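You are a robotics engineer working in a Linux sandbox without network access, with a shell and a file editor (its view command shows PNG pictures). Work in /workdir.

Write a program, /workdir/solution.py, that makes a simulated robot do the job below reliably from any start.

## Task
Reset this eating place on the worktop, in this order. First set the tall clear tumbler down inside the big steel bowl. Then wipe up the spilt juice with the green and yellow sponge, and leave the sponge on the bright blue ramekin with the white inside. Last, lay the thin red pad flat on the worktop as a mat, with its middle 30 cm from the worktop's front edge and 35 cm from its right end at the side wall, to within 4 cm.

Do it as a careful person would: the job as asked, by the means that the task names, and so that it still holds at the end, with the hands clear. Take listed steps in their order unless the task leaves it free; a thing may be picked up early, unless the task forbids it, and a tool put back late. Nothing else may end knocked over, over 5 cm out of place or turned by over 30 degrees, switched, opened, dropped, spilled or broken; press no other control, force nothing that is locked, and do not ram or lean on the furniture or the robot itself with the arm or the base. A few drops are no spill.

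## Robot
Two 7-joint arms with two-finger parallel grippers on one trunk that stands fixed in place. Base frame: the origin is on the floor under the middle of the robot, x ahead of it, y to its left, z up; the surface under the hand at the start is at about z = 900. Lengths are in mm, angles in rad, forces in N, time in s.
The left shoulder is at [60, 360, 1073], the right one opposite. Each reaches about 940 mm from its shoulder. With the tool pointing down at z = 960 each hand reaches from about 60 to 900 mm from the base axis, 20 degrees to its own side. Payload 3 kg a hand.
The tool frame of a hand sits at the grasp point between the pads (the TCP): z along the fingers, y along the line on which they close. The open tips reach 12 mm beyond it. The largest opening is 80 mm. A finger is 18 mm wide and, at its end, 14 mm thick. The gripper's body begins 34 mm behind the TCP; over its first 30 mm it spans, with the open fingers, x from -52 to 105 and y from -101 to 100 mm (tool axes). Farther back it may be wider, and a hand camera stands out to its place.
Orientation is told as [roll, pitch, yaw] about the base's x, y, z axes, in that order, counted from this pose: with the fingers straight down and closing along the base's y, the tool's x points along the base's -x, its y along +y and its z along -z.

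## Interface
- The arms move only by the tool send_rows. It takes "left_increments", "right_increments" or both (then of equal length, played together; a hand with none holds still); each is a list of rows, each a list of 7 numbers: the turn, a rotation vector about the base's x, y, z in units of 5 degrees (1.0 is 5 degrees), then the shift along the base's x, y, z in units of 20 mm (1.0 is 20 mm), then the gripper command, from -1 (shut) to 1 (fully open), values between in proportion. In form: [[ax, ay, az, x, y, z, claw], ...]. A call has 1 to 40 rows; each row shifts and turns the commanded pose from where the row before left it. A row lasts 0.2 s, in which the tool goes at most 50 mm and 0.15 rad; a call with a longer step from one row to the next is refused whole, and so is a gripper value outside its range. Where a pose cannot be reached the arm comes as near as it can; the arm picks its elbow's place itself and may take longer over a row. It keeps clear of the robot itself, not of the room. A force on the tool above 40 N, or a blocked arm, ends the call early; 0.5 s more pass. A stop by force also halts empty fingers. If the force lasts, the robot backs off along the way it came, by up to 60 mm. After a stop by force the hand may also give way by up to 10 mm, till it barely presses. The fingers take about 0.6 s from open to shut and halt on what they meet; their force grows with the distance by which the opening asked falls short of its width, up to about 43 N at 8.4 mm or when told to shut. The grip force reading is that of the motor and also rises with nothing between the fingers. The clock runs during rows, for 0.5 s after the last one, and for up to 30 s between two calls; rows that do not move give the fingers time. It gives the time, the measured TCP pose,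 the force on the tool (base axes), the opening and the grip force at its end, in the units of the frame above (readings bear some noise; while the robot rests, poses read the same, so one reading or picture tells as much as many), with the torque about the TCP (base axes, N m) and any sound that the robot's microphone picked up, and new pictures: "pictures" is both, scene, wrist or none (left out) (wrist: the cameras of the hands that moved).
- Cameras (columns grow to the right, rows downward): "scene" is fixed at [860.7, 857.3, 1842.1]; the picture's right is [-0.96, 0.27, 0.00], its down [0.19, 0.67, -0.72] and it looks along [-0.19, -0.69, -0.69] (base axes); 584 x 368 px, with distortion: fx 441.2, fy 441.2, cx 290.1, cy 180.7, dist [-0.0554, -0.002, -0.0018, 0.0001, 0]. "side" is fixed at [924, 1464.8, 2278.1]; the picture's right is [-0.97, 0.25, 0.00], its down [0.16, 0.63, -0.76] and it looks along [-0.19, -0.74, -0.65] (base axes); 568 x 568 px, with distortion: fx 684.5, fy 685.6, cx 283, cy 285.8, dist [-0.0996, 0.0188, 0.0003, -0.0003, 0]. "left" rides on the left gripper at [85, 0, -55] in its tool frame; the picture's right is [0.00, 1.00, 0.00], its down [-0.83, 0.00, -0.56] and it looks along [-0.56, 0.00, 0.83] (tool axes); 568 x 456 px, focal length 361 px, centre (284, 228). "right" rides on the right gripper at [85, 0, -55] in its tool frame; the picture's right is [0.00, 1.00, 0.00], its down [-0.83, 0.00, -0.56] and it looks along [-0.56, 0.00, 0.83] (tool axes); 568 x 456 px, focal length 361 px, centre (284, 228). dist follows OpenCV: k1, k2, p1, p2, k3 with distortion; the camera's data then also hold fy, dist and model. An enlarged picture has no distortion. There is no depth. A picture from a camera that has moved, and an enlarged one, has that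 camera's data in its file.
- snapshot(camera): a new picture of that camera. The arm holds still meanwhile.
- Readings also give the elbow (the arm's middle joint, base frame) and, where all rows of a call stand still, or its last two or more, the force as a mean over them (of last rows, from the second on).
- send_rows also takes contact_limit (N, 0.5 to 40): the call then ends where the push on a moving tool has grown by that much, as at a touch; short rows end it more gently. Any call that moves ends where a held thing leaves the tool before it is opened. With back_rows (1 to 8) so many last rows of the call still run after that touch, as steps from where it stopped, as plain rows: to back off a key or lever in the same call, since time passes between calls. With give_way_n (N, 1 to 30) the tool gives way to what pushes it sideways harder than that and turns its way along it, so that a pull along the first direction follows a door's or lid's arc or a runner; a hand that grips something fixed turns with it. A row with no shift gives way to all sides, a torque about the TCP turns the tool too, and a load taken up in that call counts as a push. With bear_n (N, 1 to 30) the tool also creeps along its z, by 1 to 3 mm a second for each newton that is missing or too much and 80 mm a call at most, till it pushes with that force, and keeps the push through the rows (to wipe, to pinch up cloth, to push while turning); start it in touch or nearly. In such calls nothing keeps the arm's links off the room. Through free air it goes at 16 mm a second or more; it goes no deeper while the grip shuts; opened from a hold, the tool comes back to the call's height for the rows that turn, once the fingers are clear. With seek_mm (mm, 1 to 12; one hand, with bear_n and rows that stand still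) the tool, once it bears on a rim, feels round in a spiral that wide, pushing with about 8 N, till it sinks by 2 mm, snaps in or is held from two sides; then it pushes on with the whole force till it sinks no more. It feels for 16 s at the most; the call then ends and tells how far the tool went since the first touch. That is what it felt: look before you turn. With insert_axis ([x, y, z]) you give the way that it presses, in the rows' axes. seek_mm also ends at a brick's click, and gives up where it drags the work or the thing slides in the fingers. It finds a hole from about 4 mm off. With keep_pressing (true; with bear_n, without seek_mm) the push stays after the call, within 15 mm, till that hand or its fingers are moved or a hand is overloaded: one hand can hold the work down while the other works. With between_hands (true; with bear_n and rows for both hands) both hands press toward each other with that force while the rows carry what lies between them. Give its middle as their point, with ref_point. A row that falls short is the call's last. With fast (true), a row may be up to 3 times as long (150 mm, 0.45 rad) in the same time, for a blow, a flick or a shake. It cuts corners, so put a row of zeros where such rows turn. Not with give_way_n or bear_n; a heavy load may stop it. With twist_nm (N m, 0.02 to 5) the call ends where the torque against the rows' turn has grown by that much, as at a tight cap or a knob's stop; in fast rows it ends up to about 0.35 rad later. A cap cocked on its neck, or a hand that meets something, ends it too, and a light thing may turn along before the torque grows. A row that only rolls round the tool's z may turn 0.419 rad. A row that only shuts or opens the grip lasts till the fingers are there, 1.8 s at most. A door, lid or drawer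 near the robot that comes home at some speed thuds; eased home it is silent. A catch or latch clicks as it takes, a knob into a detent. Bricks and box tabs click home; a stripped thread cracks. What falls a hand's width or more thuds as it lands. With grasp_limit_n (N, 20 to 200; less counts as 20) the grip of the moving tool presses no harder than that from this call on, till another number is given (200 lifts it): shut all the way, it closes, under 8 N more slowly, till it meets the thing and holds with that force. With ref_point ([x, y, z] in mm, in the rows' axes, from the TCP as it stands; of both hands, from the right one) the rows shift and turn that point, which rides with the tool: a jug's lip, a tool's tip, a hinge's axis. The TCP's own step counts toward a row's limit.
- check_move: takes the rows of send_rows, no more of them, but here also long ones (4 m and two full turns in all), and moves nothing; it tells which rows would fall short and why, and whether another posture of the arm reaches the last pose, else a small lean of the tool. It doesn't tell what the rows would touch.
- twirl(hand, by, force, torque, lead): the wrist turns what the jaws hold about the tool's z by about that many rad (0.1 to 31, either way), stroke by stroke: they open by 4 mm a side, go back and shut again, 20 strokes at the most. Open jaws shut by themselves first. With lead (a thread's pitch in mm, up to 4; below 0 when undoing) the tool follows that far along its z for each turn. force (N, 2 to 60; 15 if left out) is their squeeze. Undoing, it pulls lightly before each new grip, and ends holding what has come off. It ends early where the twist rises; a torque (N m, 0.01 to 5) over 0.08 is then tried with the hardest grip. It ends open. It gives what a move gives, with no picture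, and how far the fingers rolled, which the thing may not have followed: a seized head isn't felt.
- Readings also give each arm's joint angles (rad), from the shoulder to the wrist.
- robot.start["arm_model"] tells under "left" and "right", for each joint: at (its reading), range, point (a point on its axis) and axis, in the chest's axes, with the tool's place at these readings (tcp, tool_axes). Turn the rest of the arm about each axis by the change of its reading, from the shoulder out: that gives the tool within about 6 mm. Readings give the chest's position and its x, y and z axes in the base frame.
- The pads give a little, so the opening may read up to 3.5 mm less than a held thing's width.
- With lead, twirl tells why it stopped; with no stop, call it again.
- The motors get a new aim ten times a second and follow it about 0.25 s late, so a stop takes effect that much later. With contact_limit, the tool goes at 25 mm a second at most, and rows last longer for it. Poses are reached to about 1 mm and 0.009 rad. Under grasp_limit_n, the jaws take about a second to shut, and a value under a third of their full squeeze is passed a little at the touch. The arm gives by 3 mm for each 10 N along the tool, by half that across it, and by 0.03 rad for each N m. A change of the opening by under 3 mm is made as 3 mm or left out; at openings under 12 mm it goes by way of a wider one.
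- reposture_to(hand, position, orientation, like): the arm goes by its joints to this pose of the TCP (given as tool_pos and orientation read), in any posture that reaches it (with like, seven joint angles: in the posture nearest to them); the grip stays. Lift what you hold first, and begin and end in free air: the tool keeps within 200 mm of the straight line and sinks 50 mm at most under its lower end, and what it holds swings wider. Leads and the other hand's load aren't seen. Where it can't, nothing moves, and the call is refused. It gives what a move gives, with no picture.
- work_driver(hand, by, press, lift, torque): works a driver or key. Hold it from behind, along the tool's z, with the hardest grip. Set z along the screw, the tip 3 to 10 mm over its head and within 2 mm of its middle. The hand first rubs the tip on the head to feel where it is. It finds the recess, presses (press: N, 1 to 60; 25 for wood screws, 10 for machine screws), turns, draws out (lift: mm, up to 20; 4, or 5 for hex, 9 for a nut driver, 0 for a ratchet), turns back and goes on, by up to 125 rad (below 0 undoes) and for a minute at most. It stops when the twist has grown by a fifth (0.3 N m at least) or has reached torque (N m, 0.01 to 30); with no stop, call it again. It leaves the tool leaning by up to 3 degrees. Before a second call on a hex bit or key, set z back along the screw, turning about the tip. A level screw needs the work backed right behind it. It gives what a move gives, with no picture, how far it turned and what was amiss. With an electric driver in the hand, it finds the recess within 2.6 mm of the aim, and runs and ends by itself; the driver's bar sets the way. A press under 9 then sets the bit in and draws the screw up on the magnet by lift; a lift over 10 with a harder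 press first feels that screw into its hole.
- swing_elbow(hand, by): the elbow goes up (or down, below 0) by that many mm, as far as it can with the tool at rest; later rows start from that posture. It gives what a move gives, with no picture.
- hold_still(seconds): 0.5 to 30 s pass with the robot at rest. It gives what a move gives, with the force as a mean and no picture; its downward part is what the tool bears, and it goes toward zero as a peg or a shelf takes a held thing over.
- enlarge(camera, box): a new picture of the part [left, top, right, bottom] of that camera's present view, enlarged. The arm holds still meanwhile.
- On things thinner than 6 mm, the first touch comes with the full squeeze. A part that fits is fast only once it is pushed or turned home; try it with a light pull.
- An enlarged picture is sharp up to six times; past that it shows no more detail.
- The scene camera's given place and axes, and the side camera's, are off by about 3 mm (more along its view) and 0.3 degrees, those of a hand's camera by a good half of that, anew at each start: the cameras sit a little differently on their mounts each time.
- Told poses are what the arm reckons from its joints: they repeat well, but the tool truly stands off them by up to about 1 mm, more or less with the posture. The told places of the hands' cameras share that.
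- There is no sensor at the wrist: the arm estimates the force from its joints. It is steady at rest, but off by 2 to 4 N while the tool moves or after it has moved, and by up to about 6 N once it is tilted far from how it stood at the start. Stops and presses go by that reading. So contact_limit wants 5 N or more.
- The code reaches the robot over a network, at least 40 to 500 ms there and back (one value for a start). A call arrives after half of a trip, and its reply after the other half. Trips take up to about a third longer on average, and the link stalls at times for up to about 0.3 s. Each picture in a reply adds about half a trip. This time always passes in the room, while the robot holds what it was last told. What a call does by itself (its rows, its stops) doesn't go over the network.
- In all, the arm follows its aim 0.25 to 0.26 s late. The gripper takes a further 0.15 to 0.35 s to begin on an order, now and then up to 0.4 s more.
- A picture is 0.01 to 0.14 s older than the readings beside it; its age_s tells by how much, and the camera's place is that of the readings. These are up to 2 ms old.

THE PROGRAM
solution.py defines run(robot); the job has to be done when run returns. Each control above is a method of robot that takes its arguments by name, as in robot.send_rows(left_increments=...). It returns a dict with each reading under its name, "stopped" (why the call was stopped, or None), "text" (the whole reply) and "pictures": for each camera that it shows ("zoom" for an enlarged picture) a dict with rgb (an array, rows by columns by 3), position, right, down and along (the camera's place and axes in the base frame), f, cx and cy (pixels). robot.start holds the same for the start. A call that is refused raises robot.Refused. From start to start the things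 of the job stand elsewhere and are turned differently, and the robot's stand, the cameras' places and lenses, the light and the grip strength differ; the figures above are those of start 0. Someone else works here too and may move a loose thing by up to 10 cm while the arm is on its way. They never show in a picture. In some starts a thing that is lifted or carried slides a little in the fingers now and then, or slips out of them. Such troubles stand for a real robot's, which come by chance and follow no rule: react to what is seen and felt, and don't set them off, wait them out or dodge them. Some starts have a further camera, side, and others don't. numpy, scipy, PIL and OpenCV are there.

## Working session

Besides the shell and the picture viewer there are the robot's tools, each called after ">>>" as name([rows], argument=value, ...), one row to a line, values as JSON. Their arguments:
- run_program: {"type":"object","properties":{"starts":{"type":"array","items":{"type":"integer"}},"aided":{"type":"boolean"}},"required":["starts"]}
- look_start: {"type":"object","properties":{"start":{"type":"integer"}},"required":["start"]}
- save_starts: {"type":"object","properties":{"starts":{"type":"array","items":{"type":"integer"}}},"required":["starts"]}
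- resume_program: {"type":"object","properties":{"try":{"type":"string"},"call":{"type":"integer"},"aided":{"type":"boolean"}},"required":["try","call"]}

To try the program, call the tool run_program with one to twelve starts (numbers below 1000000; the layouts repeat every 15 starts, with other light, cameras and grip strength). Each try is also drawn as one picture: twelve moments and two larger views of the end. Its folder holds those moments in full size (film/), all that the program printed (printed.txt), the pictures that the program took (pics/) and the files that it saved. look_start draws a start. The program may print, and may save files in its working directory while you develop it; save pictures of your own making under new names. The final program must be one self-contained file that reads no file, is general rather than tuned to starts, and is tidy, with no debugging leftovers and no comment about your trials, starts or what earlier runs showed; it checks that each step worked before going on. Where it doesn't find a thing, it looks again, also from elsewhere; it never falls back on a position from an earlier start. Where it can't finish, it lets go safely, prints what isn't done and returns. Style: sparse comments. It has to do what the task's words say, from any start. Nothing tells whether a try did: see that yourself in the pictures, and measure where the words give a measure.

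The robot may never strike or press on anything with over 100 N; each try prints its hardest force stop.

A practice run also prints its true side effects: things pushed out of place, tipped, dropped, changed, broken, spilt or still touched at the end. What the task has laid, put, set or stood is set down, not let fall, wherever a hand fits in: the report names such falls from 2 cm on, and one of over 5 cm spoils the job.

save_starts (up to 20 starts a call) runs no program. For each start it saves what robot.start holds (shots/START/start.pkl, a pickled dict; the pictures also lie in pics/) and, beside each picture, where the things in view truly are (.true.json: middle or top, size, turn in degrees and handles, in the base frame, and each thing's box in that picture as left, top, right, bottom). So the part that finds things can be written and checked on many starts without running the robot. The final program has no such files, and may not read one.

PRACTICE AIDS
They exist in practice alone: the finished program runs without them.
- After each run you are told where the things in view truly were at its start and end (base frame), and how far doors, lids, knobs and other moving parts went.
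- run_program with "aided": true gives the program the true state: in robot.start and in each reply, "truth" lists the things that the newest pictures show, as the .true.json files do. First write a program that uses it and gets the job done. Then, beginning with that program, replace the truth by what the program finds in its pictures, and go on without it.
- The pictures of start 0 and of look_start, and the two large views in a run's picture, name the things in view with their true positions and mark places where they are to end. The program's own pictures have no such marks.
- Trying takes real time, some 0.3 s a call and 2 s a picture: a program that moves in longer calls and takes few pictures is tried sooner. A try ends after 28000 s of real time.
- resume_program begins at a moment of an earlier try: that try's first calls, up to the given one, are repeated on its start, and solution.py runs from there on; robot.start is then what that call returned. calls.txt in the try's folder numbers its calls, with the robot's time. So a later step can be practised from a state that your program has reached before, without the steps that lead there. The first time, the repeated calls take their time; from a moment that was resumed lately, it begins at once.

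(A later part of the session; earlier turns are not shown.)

```bash
cd /workdir; pip list 2>/dev/null | head -30; python3 - <<'E'
import json,glob,pickle
for s in range(20):
    T={}
    for f in glob.glob(f'shots/{s}/pics/*.true.json'):
        for t in json.load(open(f))['things']: T[t['name']]=t
    d=pickle.load(open(f'shots/{s}/start.pkl','rb'))
    print('==',s,list(d['pictures']),d['left_tool_pos'],d['right_tool_pos'],d['left_orientation'],d['right_orientation'],d['chest position'], d['pictures']['scene']['position'], d['pictures']['scene']['rgb'].shape, d['pictures']['left']['rgb'].shape,d['pictures']['left']['f'])
    for n,t in T.items():
        if n in('cut glass tumbler','steel mixing bowl','sponge','ramekin','scouring pad','right end of the worktop') or s<2 or 1:
            print('   ',n,{k:v for k,v in t.items() if k in ('centre','size','yaw','top','top_z')})
E
```

```text
== 0 ['scene', 'right', 'left', 'side'] [630.1, 218.3, 1226.7] [464.3, -266.4, 1221.3] [0.0, 0.0, 0.0] [0.0, 0.0, 0.0] [-0.0, 0.1, 1073.0] [ 860.7  857.3 1842.1] (368, 584, 3) (456, 568, 3) 360.9
    cut glass tumbler {'centre': [756.0, -277.0, 959.0], 'size': [70.0, 68.0, 118.0], 'yaw': 153.0}
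    steel mixing bowl {'centre': [508.0, 276.0, 953.0], 'size': [221.0, 218.0, 106.0], 'yaw': -77.0}
    sponge {'centre': [571.0, 74.0, 916.0], 'top_z': 932.0}
    ramekin {'centre': [700.0, 20.0, 923.0], 'size': [90.0, 88.0, 46.0], 'yaw': -90.0}
    scouring pad {'centre': [537.0, -334.0, 905.0], 'size': [150.0, 100.0, 9.0], 'yaw': 161.0}
    right end of the worktop {'top': [965.0, -320.0, 900.0], 'size': [430.0, 610.0], 'yaw': -90.0}
    oil bottle cap {'centre': [820.0, 285.0, 1113.0], 'size': [34.0, 34.0, 16.0], 'yaw': -80.0}
    yellow egg separator {'centre': [720.0, 138.0, 944.0], 'size': [161.0, 72.0, 29.0], 'yaw': -115.0}
    oil bottle {'centre': [820.0, 285.0, 1009.0], 'size': [62.0, 62.0, 218.0], 'yaw': -80.0}
    clean floral bowl {'centre': [730.0, 160.0, 928.0], 'size': [113.0, 113.0, 55.0], 'yaw': -90.0}
    salt pot {'centre': [700.0, 285.0, 920.0], 'size': [56.0, 55.0, 40.0], 'yaw': -90.0}
    lemon juice jug {'centre': [715.0, 395.0, 940.0], 'size': [92.0, 60.0, 80.0], 'yaw': 110.0}
    kitchen scale tare button {'centre': [884.0, 135.0, 919.0]}
== 1 ['scene', 'right', 'left', 'side'] [598.5, 135.5, 1226.1] [514.6, -266.6, 1279.7] [0.0, 0.0, 0.0] [0.0, 0.0, 0.0] [-0.0, 0.1, 1073.0] [1142.6  714.8 2274.9] (368, 584, 3) (456, 568, 3) 360.9
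    cut glass tumbler {'centre': [729.0, -216.0, 959.0], 'size': [70.0, 68.0, 118.0], 'yaw': -50.0}
    steel mixing bowl {'centre': [530.0, 170.0, 953.0], 'size': [221.0, 218.0, 106.0], 'yaw': -90.0}
    sponge {'centre': [577.0, -6.0, 916.0], 'top_z': 932.0}
    ramekin {'centre': [700.0, 20.0, 923.0], 'size': [90.0, 88.0, 46.0], 'yaw': -90.0}
    scouring pad {'centre': [460.0, -332.0, 905.0], 'size': [150.0, 100.0, 9.0], 'yaw': 54.0}
    right end of the worktop {'top': [965.0, -320.0, 900.0], 'size': [430.0, 610.0], 'yaw': -90.0}
    oil bottle cap {'centre': [820.0, 285.0, 1113.0], 'size': [34.0, 34.0, 16.0], 'yaw': -80.0}
    yellow egg separator {'centre': [720.0, 138.0, 944.0], 'size': [161.0, 72.0, 29.0], 'yaw': -115.0}
    clean floral bowl {'centre': [730.0, 160.0, 928.0], 'size': [113.0, 113.0, 55.0], 'yaw': -90.0}
    oil bottle {'centre': [820.0, 285.0, 1009.0], 'size': [62.0, 62.0, 218.0], 'yaw': -80.0}
    salt pot {'centre': [700.0, 285.0, 920.0], 'size': [56.0, 55.0, 40.0], 'yaw': -90.0}
    lemon juice jug {'centre': [715.0, 395.0, 940.0], 'size': [92.0, 60.0, 80.0], 'yaw': 110.0}
    kitchen scale tare button {'centre': [884.0, 135.0, 919.0]}
== 2 ['scene', 'right', 'left', 'side'] [474.1, 104.0, 1252.5] [609.6, -289.7, 1270.6] [0.0, 0.0, 0.0] [0.0, 0.0, 0.0] [0.1, -0.0, 1072.8] [ 814.8  786.9 1810.9] (368, 584, 3) (456, 568, 3) 360.9
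    cut glass tumbler {'centre': [898.0, -296.0, 959.0], 'size': [70.0, 68.0, 118.0], 'yaw': -146.0}
    steel mixing bowl {'centre': [541.0, 168.0, 953.0], 'size': [221.0, 218.0, 106.0], 'yaw': 94.0}
    sponge {'centre': [534.0, -37.0, 916.0], 'top_z': 932.0}
    ramekin {'centre': [750.0, 20.0, 923.0], 'size': [90.0, 88.0, 46.0], 'yaw': -90.0}
    scouring pad {'centre': [714.0, -360.0, 905.0], 'size': [150.0, 100.0, 9.0], 'yaw': -113.0}
    right end of the worktop {'top': [1015.0, -320.0, 900.0], 'size': [430.0, 610.0], 'yaw': -90.0}
    yellow egg separator {'centre': [770.0, 138.0, 944.0], 'size': [161.0, 72.0, 29.0], 'yaw': -115.0}
== 3 ['scene', 'right', 'left', 'side'] [566.8, 198.2, 1314.6] [525.9, -366.6, 1218.4] [-0.002, -0.002, 0.0] [0.003, 0.0, -0.002] [0.1, -0.0, 1073.0] [ 918.4 1077.6 1983.1] (368, 584, 3) (456, 568, 3) 360.9
    cut glass tumbler {'centre': [764.0, -226.0, 959.0], 'size': [70.0, 68.0, 118.0], 'yaw': -38.0}
    steel mixing bowl {'centre': [504.0, 157.0, 953.0], 'size': [221.0, 218.0, 106.0], 'yaw': -179.0}
    sponge {'centre': [461.0, -49.0, 916.0], 'top_z': 932.0}
    ramekin {'centre': [733.0, -39.0, 923.0], 'size': [90.0, 88.0, 46.0], 'yaw': -170.0}
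    scouring pad {'centre': [606.0, -412.0, 905.0], 'size': [150.0, 100.0, 9.0], 'yaw': -128.0}
    right end of the worktop {'top': [965.0, -320.0, 900.0], 'size': [430.0, 610.0], 'yaw': -90.0}
    oil bottle cap {'centre': [820.0, 285.0, 1113.0], 'size': [34.0, 34.0, 16.0], 'yaw': -80.0}
    yellow egg separator {'centre': [720.0, 138.0, 944.0], 'size': [161.0, 72.0, 29.0], 'yaw': -115.0}
    oil bottle {'centre': [820.0, 285.0, 1009.0], 'size': [62.0, 62.0, 218.0], 'yaw': -80.0}
    clean floral bowl {'centre': [730.0, 160.0, 928.0], 'size': [113.0, 113.0, 55.0], 'yaw': -90.0}
    salt pot {'centre': [700.0, 285.0, 920.0], 'size': [56.0, 55.0, 40.0], 'yaw': -90.0}
    lemon juice jug {'centre': [715.0, 395.0, 940.0], 'size': [92.0, 60.0, 80.0], 'yaw': 110.0}
== 4 ['scene', 'right', 'left', 'side'] [538.5, 95.4, 1233.3] [589.8, -331.7, 1290.2] [-0.002, 0.002, 0.0] [0.0, -0.001, 0.002] [0.1, 0.1, 1072.8] [1189.8  468.  2011.4] (368, 584, 3) (456, 568, 3) 360.9
    cut glass tumbler {'centre': [881.0, -288.0, 959.0], 'size': [70.0, 68.0, 118.0], 'yaw': 40.0}
    steel mixing bowl {'centre': [580.0, 170.0, 953.0], 'size': [221.0, 218.0, 106.0], 'yaw': -90.0}
    sponge {'centre': [548.0, -54.0, 916.0], 'top_z': 932.0}
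    ramekin {'centre': [750.0, 20.0, 923.0], 'size': [90.0, 88.0, 46.0], 'yaw': -90.0}
    scouring pad {'centre': [548.0, -359.0, 905.0], 'size': [150.0, 100.0, 9.0], 'yaw': 143.0}
    right end of the worktop {'top': [1015.0, -320.0, 900.0], 'size': [430.0, 610.0], 'yaw': -90.0}
    yellow egg separator {'centre': [770.0, 138.0, 944.0], 'size': [161.0, 72.0, 29.0], 'yaw': -115.0}
    clean floral bowl {'centre': [780.0, 160.0, 928.0], 'size': [113.0, 113.0, 55.0], 'yaw': -90.0}
    oil bottle cap {'centre': [870.0, 285.0, 1113.0], 'size': [34.0, 34.0, 16.0], 'yaw': -80.0}
    salt pot {'centre': [750.0, 285.0, 920.0], 'size': [56.0, 55.0, 40.0], 'yaw': -90.0}
== 5 ['scene', 'right', 'left', 'side'] [477.4, 85.7, 1267.5] [438.9, -300.9, 1311.4] [0.0, 0.0, 0.0] [0.0, 0.0, 0.0] [-0.0, -0.0, 1073.1] [1169.   707.7 2232. ] (368, 584, 3) (456, 568, 3) 360.9
    cut glass tumbler {'centre': [733.0, -303.0, 959.0], 'size': [70.0, 68.0, 118.0], 'yaw': -119.0}
    steel mixing bowl {'centre': [530.0, 120.0, 953.0], 'size': [221.0, 218.0, 106.0], 'yaw': -90.0}
    sponge {'centre': [588.0, -81.0, 916.0], 'top_z': 932.0}
    ramekin {'centre': [717.0, -77.0, 923.0], 'size': [90.0, 88.0, 46.0], 'yaw': 18.0}
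    scouring pad {'centre': [507.0, -387.0, 905.0], 'size': [150.0, 100.0, 9.0], 'yaw': -12.0}
    right end of the worktop {'top': [965.0, -370.0, 900.0], 'size': [430.0, 610.0], 'yaw': -90.0}
    oil bottle cap {'centre': [820.0, 235.0, 1113.0], 'size': [34.0, 34.0, 16.0], 'yaw': -80.0}
    yellow egg separator {'centre': [720.0, 88.0, 944.0], 'size': [161.0, 72.0, 29.0], 'yaw': -115.0}
    clean floral bowl {'centre': [730.0, 110.0, 928.0], 'size': [113.0, 113.0, 55.0], 'yaw': -90.0}
    salt pot {'centre': [700.0, 235.0, 920.0], 'size': [56.0, 55.0, 40.0], 'yaw': -90.0}
== 6 ['scene', 'right', 'left', 'side'] [556.1, 57.0, 1249.8] [474.1, -298.7, 1289.4] [0.0, 0.0, -0.002] [0.0, 0.0, 0.0] [0.0, -0.1, 1072.9] [ 824.   693.4 1828.5] (368, 584, 3) (456, 568, 3) 360.9
    cut glass tumbler {'centre': [705.0, -389.0, 959.0], 'size': [70.0, 68.0, 118.0], 'yaw': -168.0}
    steel mixing bowl {'centre': [530.0, 120.0, 953.0], 'size': [221.0, 218.0, 106.0], 'yaw': -90.0}
    sponge {'centre': [603.0, -92.0, 916.0], 'top_z': 932.0}
    ramekin {'centre': [766.0, -111.0, 923.0], 'size': [90.0, 88.0, 46.0], 'yaw': -170.0}
    scouring pad {'centre': [536.0, -400.0, 905.0], 'size': [150.0, 100.0, 9.0], 'yaw': -2.0}
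    right end of the worktop {'top': [965.0, -370.0, 900.0], 'size': [430.0, 610.0], 'yaw': -90.0}
    oil bottle cap {'centre': [820.0, 235.0, 1113.0], 'size': [34.0, 34.0, 16.0], 'yaw': -80.0}
    yellow egg separator {'centre': [720.0, 88.0, 944.0], 'size': [161.0, 72.0, 29.0], 'yaw': -115.0}
    clean floral bowl {'centre': [730.0, 110.0, 928.0], 'size': [113.0, 113.0, 55.0], 'yaw': -90.0}
    salt pot {'centre': [700.0, 235.0, 920.0], 'size': [56.0, 55.0, 40.0], 'yaw': -90.0}
    oil bottle {'centre': [820.0, 235.0, 1009.0], 'size': [62.0, 62.0, 218.0], 'yaw': -80.0}
== 7 ['scene', 'right', 'left', 'side'] [514.8, 170.0, 1244.4] [502.2, -269.6, 1312.9] [-0.002, 0.0, -0.002] [0.0, 0.0, 0.0] [0.0, -0.1, 1073.0] [ 837.3  541.  2043. ] (368, 584, 3) (456, 568, 3) 360.9
    cut glass tumbler {'centre': [826.0, -238.0, 959.0], 'size': [70.0, 68.0, 118.0], 'yaw': 76.0}
    steel mixing bowl {'centre': [580.0, 170.0, 953.0], 'size': [221.0, 218.0, 106.0], 'yaw': -90.0}
    sponge {'centre': [541.0, -8.0, 916.0], 'top_z': 932.0}
    ramekin {'centre': [849.0, -34.0, 923.0], 'size': [90.0, 88.0, 46.0], 'yaw': -88.0}
    scouring pad {'centre': [520.0, -264.0, 905.0], 'size': [150.0, 100.0, 9.0], 'yaw': 66.0}
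    right end of the worktop {'top': [1015.0, -320.0, 900.0], 'size': [430.0, 610.0], 'yaw': -90.0}
    yellow egg separator {'centre': [770.0, 138.0, 944.0], 'size': [161.0, 72.0, 29.0], 'yaw': -115.0}
    oil bottle cap {'centre': [870.0, 285.0, 1113.0], 'size': [34.0, 34.0, 16.0], 'yaw': -80.0}
    clean floral bowl {'centre': [780.0, 160.0, 928.0], 'size': [113.0, 113.0, 55.0], 'yaw': -90.0}
    salt pot {'centre': [750.0, 285.0, 920.0], 'size': [56.0, 55.0, 40.0], 'yaw': -90.0}
== 8 ['scene', 'right', 'left', 'side'] [522.8, 159.0, 1325.8] [472.8, -230.0, 1312.9] [0.0, 0.0, 0.0] [0.0, 0.0, 0.0] [-0.1, 0.1, 1073.0] [ 871.6  938.2 2136.9] (368, 584, 3) (456, 568, 3) 360.9
    cut glass tumbler {'centre': [811.0, -203.0, 959.0], 'size': [70.0, 68.0, 118.0], 'yaw': -128.0}
    steel mixing bowl {'centre': [530.0, 170.0, 953.0], 'size': [221.0, 218.0, 106.0], 'yaw': -90.0}
    sponge {'centre': [535.0, 6.0, 916.0], 'top_z': 932.0}
    ramekin {'centre': [700.0, 20.0, 923.0], 'size': [90.0, 88.0, 46.0], 'yaw': -90.0}
    scouring pad {'centre': [484.0, -248.0, 905.0], 'size': [150.0, 100.0, 9.0], 'yaw': 3.0}
    right end of the worktop {'top': [965.0, -320.0, 900.0], 'size': [430.0, 610.0], 'yaw': -90.0}
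    oil bottle cap {'centre': [820.0, 285.0, 1113.0], 'size': [34.0, 34.0, 16.0], 'yaw': -80.0}
    yellow egg separator {'centre': [720.0, 138.0, 944.0], 'size': [161.0, 72.0, 29.0], 'yaw': -115.0}
== 9 ['scene', 'right', 'left', 'side'] [605.9, 82.6, 1241.1] [470.6, -256.3, 1312.9] [0.0, 0.0, 0.0] [0.0, 0.0, 0.0] [0.0, -0.0, 1073.1] [1154.8  675.4 1933.2] (368, 584, 3) (456, 568, 3) 360.9
    cut glass tumbler {'centre': [803.0, -354.0, 959.0], 'size': [70.0, 68.0, 118.0], 'yaw': 80.0}
    steel mixing bowl {'centre': [503.0, 247.0, 953.0], 'size': [221.0, 218.0, 106.0], 'yaw': 164.0}
    sponge {'centre': [455.0, -89.0, 916.0], 'top_z': 932.0}
    ramekin {'centre': [700.0, -30.0, 923.0], 'size': [90.0, 88.0, 46.0], 'yaw': -90.0}
    scouring pad {'centre': [467.0, -474.0, 905.0], 'size': [150.0, 100.0, 9.0], 'yaw': -49.0}
    right end of the worktop {'top': [965.0, -370.0, 900.0], 'size': [430.0, 610.0], 'yaw': -90.0}
    oil bottle cap {'centre': [820.0, 235.0, 1113.0], 'size': [34.0, 34.0, 16.0], 'yaw': -80.0}
    yellow egg separator {'centre': [720.0, 88.0, 944.0], 'size': [161.0, 72.0, 29.0], 'yaw': -115.0}
    clean floral bowl {'centre': [730.0, 110.0, 928.0], 'size': [113.0, 113.0, 55.0], 'yaw': -90.0}
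    oil bottle {'centre': [820.0, 235.0, 1009.0], 'size': [62.0, 62.0, 218.0], 'yaw': -80.0}
    salt pot {'centre': [700.0, 235.0, 920.0], 'size': [56.0, 55.0, 40.0], 'yaw': -90.0}
    lemon juice jug {'centre': [715.0, 345.0, 940.0], 'size': [92.0, 60.0, 80.0], 'yaw': 110.0}
    kitchen scale tare button {'centre': [884.0, 85.0, 919.0]}
== 10 ['scene', 'right', 'left', 'side'] [471.9, 113.8, 1249.0] [571.4, -339.9, 1309.1] [0.0, 0.0, 0.0] [0.0, 0.0, 0.0] [-0.1, 0.0, 1072.9] [ 768.1  804.3 1769.1] (368, 584, 3) (456, 568, 3) 360.9
    cut glass tumbler {'centre': [778.0, -183.0, 959.0], 'size': [70.0, 68.0, 118.0], 'yaw': -123.0}
    steel mixing bowl {'centre': [562.0, 175.0, 953.0], 'size': [221.0, 218.0, 106.0], 'yaw': -90.0}
    sponge {'centre': [571.0, -15.0, 916.0], 'top_z': 932.0}
    ramekin {'centre': [750.0, 20.0, 923.0], 'size': [90.0, 88.0, 46.0], 'yaw': -90.0}
    scouring pad {'centre': [555.0, -437.0, 905.0], 'size': [150.0, 100.0, 9.0], 'yaw': -32.0}
    right end of the worktop {'top': [1015.0, -320.0, 900.0], 'size': [430.0, 610.0], 'yaw': -90.0}
    yellow egg separator {'centre': [770.0, 138.0, 944.0], 'size': [161.0, 72.0, 29.0], 'yaw': -115.0}
    clean floral bowl {'centre': [780.0, 160.0, 928.0], 'size': [113.0, 113.0, 55.0], 'yaw': -90.0}
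== 11 ['scene', 'right', 'left', 'side'] [582.3, 158.4, 1303.4] [499.0, -325.4, 1324.6] [0.0, 0.0, 0.0] [0.0, 0.0, 0.0] [0.1, -0.0, 1073.1] [ 963.4  901.1 1702.8] (368, 584, 3) (456, 568, 3) 360.9
    cut glass tumbler {'centre': [889.0, -309.0, 959.0], 'size': [70.0, 68.0, 118.0], 'yaw': -7.0}
    steel mixing bowl {'centre': [615.0, 205.0, 953.0], 'size': [221.0, 218.0, 106.0], 'yaw': 83.0}
    sponge {'centre': [553.0, -23.0, 916.0], 'top_z': 932.0}
    ramekin {'centre': [801.0, -28.0, 923.0], 'size': [90.0, 88.0, 46.0], 'yaw': -127.0}
    scouring pad {'centre': [641.0, -410.0, 905.0], 'size': [150.0, 100.0, 9.0], 'yaw': -43.0}
    right end of the worktop {'top': [1065.0, -320.0, 900.0], 'size': [430.0, 610.0], 'yaw': -90.0}
    oil bottle cap {'centre': [920.0, 285.0, 1113.0], 'size': [34.0, 34.0, 16.0], 'yaw': -80.0}
    yellow egg separator {'centre': [820.0, 138.0, 944.0], 'size': [161.0, 72.0, 29.0], 'yaw': -115.0}
== 12 ['scene', 'right', 'left', 'side'] [505.5, 151.1, 1233.6] [540.1, -379.2, 1312.4] [-0.002, 0.0, 0.002] [0.0, 0.002, -0.002] [-0.2, -0.1, 1073.0] [ 941.9 1010.3 2072.8] (368, 584, 3) (456, 568, 3) 360.9
    cut glass tumbler {'centre': [796.0, -183.0, 959.0], 'size': [70.0, 68.0, 118.0], 'yaw': 41.0}
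    steel mixing bowl {'centre': [492.0, 163.0, 953.0], 'size': [221.0, 218.0, 106.0], 'yaw': 10.0}
    sponge {'centre': [497.0, -56.0, 916.0], 'top_z': 932.0}
    ramekin {'centre': [700.0, 20.0, 923.0], 'size': [90.0, 88.0, 46.0], 'yaw': -90.0}
    scouring pad {'centre': [512.0, -352.0, 905.0], 'size': [150.0, 100.0, 9.0], 'yaw': -26.0}
    right end of the worktop {'top': [965.0, -320.0, 900.0], 'size': [430.0, 610.0], 'yaw': -90.0}
    yellow egg separator {'centre': [720.0, 138.0, 944.0], 'size': [161.0, 72.0, 29.0], 'yaw': -115.0}
    oil bottle cap {'centre': [820.0, 285.0, 1113.0], 'size': [34.0, 34.0, 16.0], 'yaw': -80.0}
    clean floral bowl {'centre': [730.0, 160.0, 928.0], 'size': [113.0, 113.0, 55.0], 'yaw': -90.0}
    salt pot {'centre': [700.0, 285.0, 920.0], 'size': [56.0, 55.0, 40.0], 'yaw': -90.0}
    oil bottle {'centre': [820.0, 285.0, 1009.0], 'size': [62.0, 62.0, 218.0], 'yaw': -80.0}
    lemon juice jug {'centre': [715.0, 395.0, 940.0], 'size': [92.0, 60.0, 80.0], 'yaw': 110.0}
== 13 ['scene', 'right', 'left', 'side'] [592.7, 169.6, 1240.3] [548.2, -299.1, 1223.9] [0.0, 0.0, 0.002] [0.0, 0.0, 0.0] [-0.2, 0.1, 1072.9] [1013.7 1143.7 1932.1] (368, 584, 3) (456, 568, 3) 360.9
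    cut glass tumbler {'centre': [871.0, -304.0, 959.0], 'size': [70.0, 68.0, 118.0], 'yaw': 154.0}
    steel mixing bowl {'centre': [593.0, 193.0, 953.0], 'size': [221.0, 218.0, 106.0], 'yaw': -8.0}
    sponge {'centre': [590.0, -37.0, 916.0], 'top_z': 932.0}
    ramekin {'centre': [925.0, -25.0, 923.0], 'size': [90.0, 88.0, 46.0], 'yaw': 177.0}
    scouring pad {'centre': [601.0, -296.0, 905.0], 'size': [150.0, 100.0, 9.0], 'yaw': -3.0}
    right end of the worktop {'top': [1065.0, -320.0, 900.0], 'size': [430.0, 610.0], 'yaw': -90.0}
    oil bottle cap {'centre': [920.0, 285.0, 1113.0], 'size': [34.0, 34.0, 16.0], 'yaw': -80.0}
    yellow egg separator {'centre': [820.0, 138.0, 944.0], 'size': [161.0, 72.0, 29.0], 'yaw': -115.0}
    clean floral bowl {'centre': [830.0, 160.0, 928.0], 'size': [113.0, 113.0, 55.0], 'yaw': -90.0}
    salt pot {'centre': [800.0, 285.0, 920.0], 'size': [56.0, 55.0, 40.0], 'yaw': -90.0}
    oil bottle {'centre': [920.0, 285.0, 1009.0], 'size': [62.0, 62.0, 218.0], 'yaw': -80.0}
    lemon juice jug {'centre': [815.0, 395.0, 940.0], 'size': [92.0, 60.0, 80.0], 'yaw': 110.0}
== 14 ['scene', 'right', 'left', 'side'] [583.2, 205.8, 1311.0] [554.8, -247.1, 1300.8] [0.0, 0.0, 0.0] [0.001, 0.0, 0.0] [-0.1, 0.2, 1073.0] [ 819.8  713.4 1883.6] (368, 584, 3) (456, 568, 3) 360.9
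    cut glass tumbler {'centre': [959.0, -193.0, 959.0], 'size': [70.0, 68.0, 118.0], 'yaw': -116.0}
    steel mixing bowl {'centre': [598.0, 156.0, 953.0], 'size': [221.0, 218.0, 106.0], 'yaw': 4.0}
    sponge {'centre': [587.0, -32.0, 916.0], 'top_z': 932.0}
    ramekin {'centre': [791.0, -42.0, 923.0], 'size': [90.0, 88.0, 46.0], 'yaw': 90.0}
    scouring pad {'centre': [816.0, -328.0, 905.0], 'size': [150.0, 100.0, 9.0], 'yaw': 12.0}
    right end of the worktop {'top': [1065.0, -320.0, 900.0], 'size': [430.0, 610.0], 'yaw': -90.0}
    oil bottle cap {'centre': [920.0, 285.0, 1113.0], 'size': [34.0, 34.0, 16.0], 'yaw': -80.0}
    yellow egg separator {'centre': [820.0, 138.0, 944.0], 'size': [161.0, 72.0, 29.0], 'yaw': -115.0}
== 15 ['scene', 'right', 'left', 'side'] [557.1, 182.7, 1224.5] [493.2, -231.7, 1269.4] [-0.002, 0.004, 0.0] [0.002, 0.002, -0.002] [0.1, 0.0, 1073.1] [ 835.3  836.2 2347.7] (368, 584, 3) (456, 568, 3) 360.9
    cut glass tumbler {'centre': [756.0, -277.0, 959.0], 'size': [70.0, 68.0, 118.0], 'yaw': 153.0}
    steel mixing bowl {'centre': [508.0, 276.0, 953.0], 'size': [221.0, 218.0, 106.0], 'yaw': -77.0}
    sponge {'centre': [571.0, 74.0, 916.0], 'top_z': 932.0}
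    ramekin {'centre': [700.0, 20.0, 923.0], 'size': [90.0, 88.0, 46.0], 'yaw': -90.0}
    scouring pad {'centre': [537.0, -334.0, 905.0], 'size': [150.0, 100.0, 9.0], 'yaw': 161.0}
    right end of the worktop {'top': [965.0, -320.0, 900.0], 'size': [430.0, 610.0], 'yaw': -90.0}
    oil bottle cap {'centre': [820.0, 285.0, 1113.0], 'size': [34.0, 34.0, 16.0], 'yaw': -80.0}
    yellow egg separator {'centre': [720.0, 138.0, 944.0], 'size': [161.0, 72.0, 29.0], 'yaw': -115.0}
    clean floral bowl {'centre': [730.0, 160.0, 928.0], 'size': [113.0, 113.0, 55.0], 'yaw': -90.0}
    salt pot {'centre': [700.0, 285.0, 920.0], 'size': [56.0, 55.0, 40.0], 'yaw': -90.0}
    oil bottle {'centre': [820.0, 285.0, 1009.0], 'size': [62.0, 62.0, 218.0], 'yaw': -80.0}
    lemon juice jug {'centre': [715.0, 395.0, 940.0], 'size': [92.0, 60.0, 80.0], 'yaw': 110.0}
== 16 ['scene', 'right', 'left', 'side'] [510.6, 153.9, 1255.2] [535.6, -258.3, 1272.2] [0.0, 0.0, 0.0] [0.0, -0.002, 0.0] [-0.1, 0.2, 1073.1] [ 843.3  569.  2001.7] (368, 584, 3) (456, 568, 3) 360.9
    cut glass tumbler {'centre': [729.0, -216.0, 959.0], 'size': [70.0, 68.0, 118.0], 'yaw': -50.0}
    steel mixing bowl {'centre': [530.0, 170.0, 953.0], 'size': [221.0, 218.0, 106.0], 'yaw': -90.0}
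    sponge {'centre': [577.0, -6.0, 916.0], 'top_z': 932.0}
    ramekin {'centre': [700.0, 20.0, 923.0], 'size': [90.0, 88.0, 46.0], 'yaw': -90.0}
    scouring pad {'centre': [460.0, -332.0, 905.0], 'size': [150.0, 100.0, 9.0], 'yaw': 54.0}
    right end of the worktop {'top': [965.0, -320.0, 900.0], 'size': [430.0, 610.0], 'yaw': -90.0}
    oil bottle cap {'centre': [820.0, 285.0, 1113.0], 'size': [34.0, 34.0, 16.0], 'yaw': -80.0}
    yellow egg separator {'centre': [720.0, 138.0, 944.0], 'size': [161.0, 72.0, 29.0], 'yaw': -115.0}
    clean floral bowl {'centre': [730.0, 160.0, 928.0], 'size': [113.0, 113.0, 55.0], 'yaw': -90.0}
    salt pot {'centre': [700.0, 285.0, 920.0], 'size': [56.0, 55.0, 40.0], 'yaw': -90.0}
    oil bottle {'centre': [820.0, 285.0, 1009.0], 'size': [62.0, 62.0, 218.0], 'yaw': -80.0}
    lemon juice jug {'centre': [715.0, 395.0, 940.0], 'size': [92.0, 60.0, 80.0], 'yaw': 110.0}
== 17 ['scene', 'right', 'left', 'side'] [601.6, 192.4, 1224.7] [479.5, -339.7, 1316.8] [0.0, 0.0, 0.0] [0.0, 0.0, 0.0] [-0.1, -0.2, 1072.9] [ 876.   809.9 1775.6] (368, 584, 3) (456, 568, 3) 360.9
    cut glass tumbler {'centre': [898.0, -296.0, 959.0], 'size': [70.0, 68.0, 118.0], 'yaw': -146.0}
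    steel mixing bowl {'centre': [541.0, 168.0, 953.0], 'size': [221.0, 218.0, 106.0], 'yaw': 94.0}
    sponge {'centre': [534.0, -37.0, 916.0], 'top_z': 932.0}
    ramekin {'centre': [750.0, 20.0, 923.0], 'size': [90.0, 88.0, 46.0], 'yaw': -90.0}
    scouring pad {'centre': [714.0, -360.0, 905.0], 'size': [150.0, 100.0, 9.0], 'yaw': -113.0}
    right end of the worktop {'top': [1015.0, -320.0, 900.0], 'size': [430.0, 610.0], 'yaw': -90.0}
    oil bottle cap {'centre': [870.0, 285.0, 1113.0], 'size': [34.0, 34.0, 16.0], 'yaw': -80.0}
    yellow egg separator {'centre': [770.0, 138.0, 944.0], 'size': [161.0, 72.0, 29.0], 'yaw': -115.0}
    clean floral bowl {'centre': [780.0, 160.0, 928.0], 'size': [113.0, 113.0, 55.0], 'yaw': -90.0}
    salt pot {'centre': [750.0, 285.0, 920.0], 'size': [56.0, 55.0, 40.0], 'yaw': -90.0}
    oil bottle {'centre': [870.0, 285.0, 1009.0], 'size': [62.0, 62.0, 218.0], 'yaw': -80.0}
    lemon juice jug {'centre': [765.0, 395.0, 940.0], 'size': [92.0, 60.0, 80.0], 'yaw': 110.0}
== 18 ['scene', 'right', 'left', 'side'] [570.4, 94.3, 1267.5] [601.5, -333.7, 1290.7] [0.0, 0.0, 0.0] [0.0, 0.0, 0.002] [-0.0, -0.0, 1072.9] [ 844.8  797.9 1782.2] (368, 584, 3) (456, 568, 3) 360.9
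    cut glass tumbler {'centre': [764.0, -226.0, 959.0], 'size': [70.0, 68.0, 118.0], 'yaw': -38.0}
    steel mixing bowl {'centre': [504.0, 157.0, 953.0], 'size': [221.0, 218.0, 106.0], 'yaw': -179.0}
    sponge {'centre': [461.0, -49.0, 916.0], 'top_z': 932.0}
    ramekin {'centre': [733.0, -39.0, 923.0], 'size': [90.0, 88.0, 46.0], 'yaw': -170.0}
    scouring pad {'centre': [606.0, -412.0, 905.0], 'size': [150.0, 100.0, 9.0], 'yaw': -128.0}
    right end of the worktop {'top': [965.0, -320.0, 900.0], 'size': [430.0, 610.0], 'yaw': -90.0}
    oil bottle cap {'centre': [820.0, 285.0, 1113.0], 'size': [34.0, 34.0, 16.0], 'yaw': -80.0}
    yellow egg separator {'centre': [720.0, 138.0, 944.0], 'size': [161.0, 72.0, 29.0], 'yaw': -115.0}
    clean floral bowl {'centre': [730.0, 160.0, 928.0], 'size': [113.0, 113.0, 55.0], 'yaw': -90.0}
    oil bottle {'centre': [820.0, 285.0, 1009.0], 'size': [62.0, 62.0, 218.0], 'yaw': -80.0}
    salt pot {'centre': [700.0, 285.0, 920.0], 'size': [56.0, 55.0, 40.0], 'yaw': -90.0}
== 19 ['scene', 'right', 'left', 'side'] [467.0, 131.6, 1243.2] [570.6, -265.4, 1311.8] [0.0, 0.0, 0.0] [0.0, 0.0, 0.0] [-0.2, -0.1, 1073.1] [ 977.   571.9 2001.2] (368, 584, 3) (456, 568, 3) 360.9
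    cut glass tumbler {'centre': [881.0, -288.0, 959.0], 'size': [70.0, 68.0, 118.0], 'yaw': 40.0}
    steel mixing bowl {'centre': [580.0, 170.0, 953.0], 'size': [221.0, 218.0, 106.0], 'yaw': -90.0}
    sponge {'centre': [548.0, -54.0, 916.0], 'top_z': 932.0}
    ramekin {'centre': [750.0, 20.0, 923.0], 'size': [90.0, 88.0, 46.0], 'yaw': -90.0}
    scouring pad {'centre': [548.0, -359.0, 905.0], 'size': [150.0, 100.0, 9.0], 'yaw': 143.0}
    right end of the worktop {'top': [1015.0, -320.0, 900.0], 'size': [430.0, 610.0], 'yaw': -90.0}
    yellow egg separator {'centre': [770.0, 138.0, 944.0], 'size': [161.0, 72.0, 29.0], 'yaw': -115.0}
    clean floral bowl {'centre': [780.0, 160.0, 928.0], 'size': [113.0, 113.0, 55.0], 'yaw': -90.0}
    oil bottle cap {'centre': [870.0, 285.0, 1113.0], 'size': [34.0, 34.0, 16.0], 'yaw': -80.0}
```

```bash
cd /workdir; mkdir -p dev; cat > dev/sheet.py <<'E'
import sys,cv2,numpy as np
def sheet(files,out,cols=3,scale=1.0,labels=None):
    ims=[cv2.imread(f) if isinstance(f,str) else f for f in files]
    h=max(i.shape[0] for i in ims); w=max(i.shape[1] for i in ims)
    rows=(len(ims)+cols-1)//cols
    S=np.zeros((rows*h,cols*w,3),np.uint8)
    for k,i in enumerate(ims):
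        i=i.copy()
        lab=labels[k] if labels else (files[k] if isinstance(files[k],str) else str(k))
        cv2.putText(i,lab[-40:],(4,14),0,0.45,(0,255,255),1)
        S[k//cols*h:k//cols*h+i.shape[0],k%cols*w:k%cols*w+i.shape[1]]=i
    if scale!=1: S=cv2.resize(S,None,fx=scale,fy=scale,interpolation=cv2.INTER_AREA if scale<1 else cv2.INTER_CUBIC)
    cv2.imwrite(out,S)
if __name__=='__main__':
    sheet(sys.argv[4:],sys.argv[1],int(sys.argv[2]),float(sys.argv[3]))
E
python3 dev/sheet.py dev/a.png 3 1 shots/{1,2,3,4,5,6,7,8,9}/pics/000_right.png
python3 dev/sheet.py dev/b.png 3 1 shots/{1,2,3,4,5,6,7,8,9}/pics/000_left.png
python3 dev/sheet.py dev/c.png 3 1 shots/{1,2,3,4,5,6,7,8,9}/pics/000_scene.png
```

```text
(no output)
```

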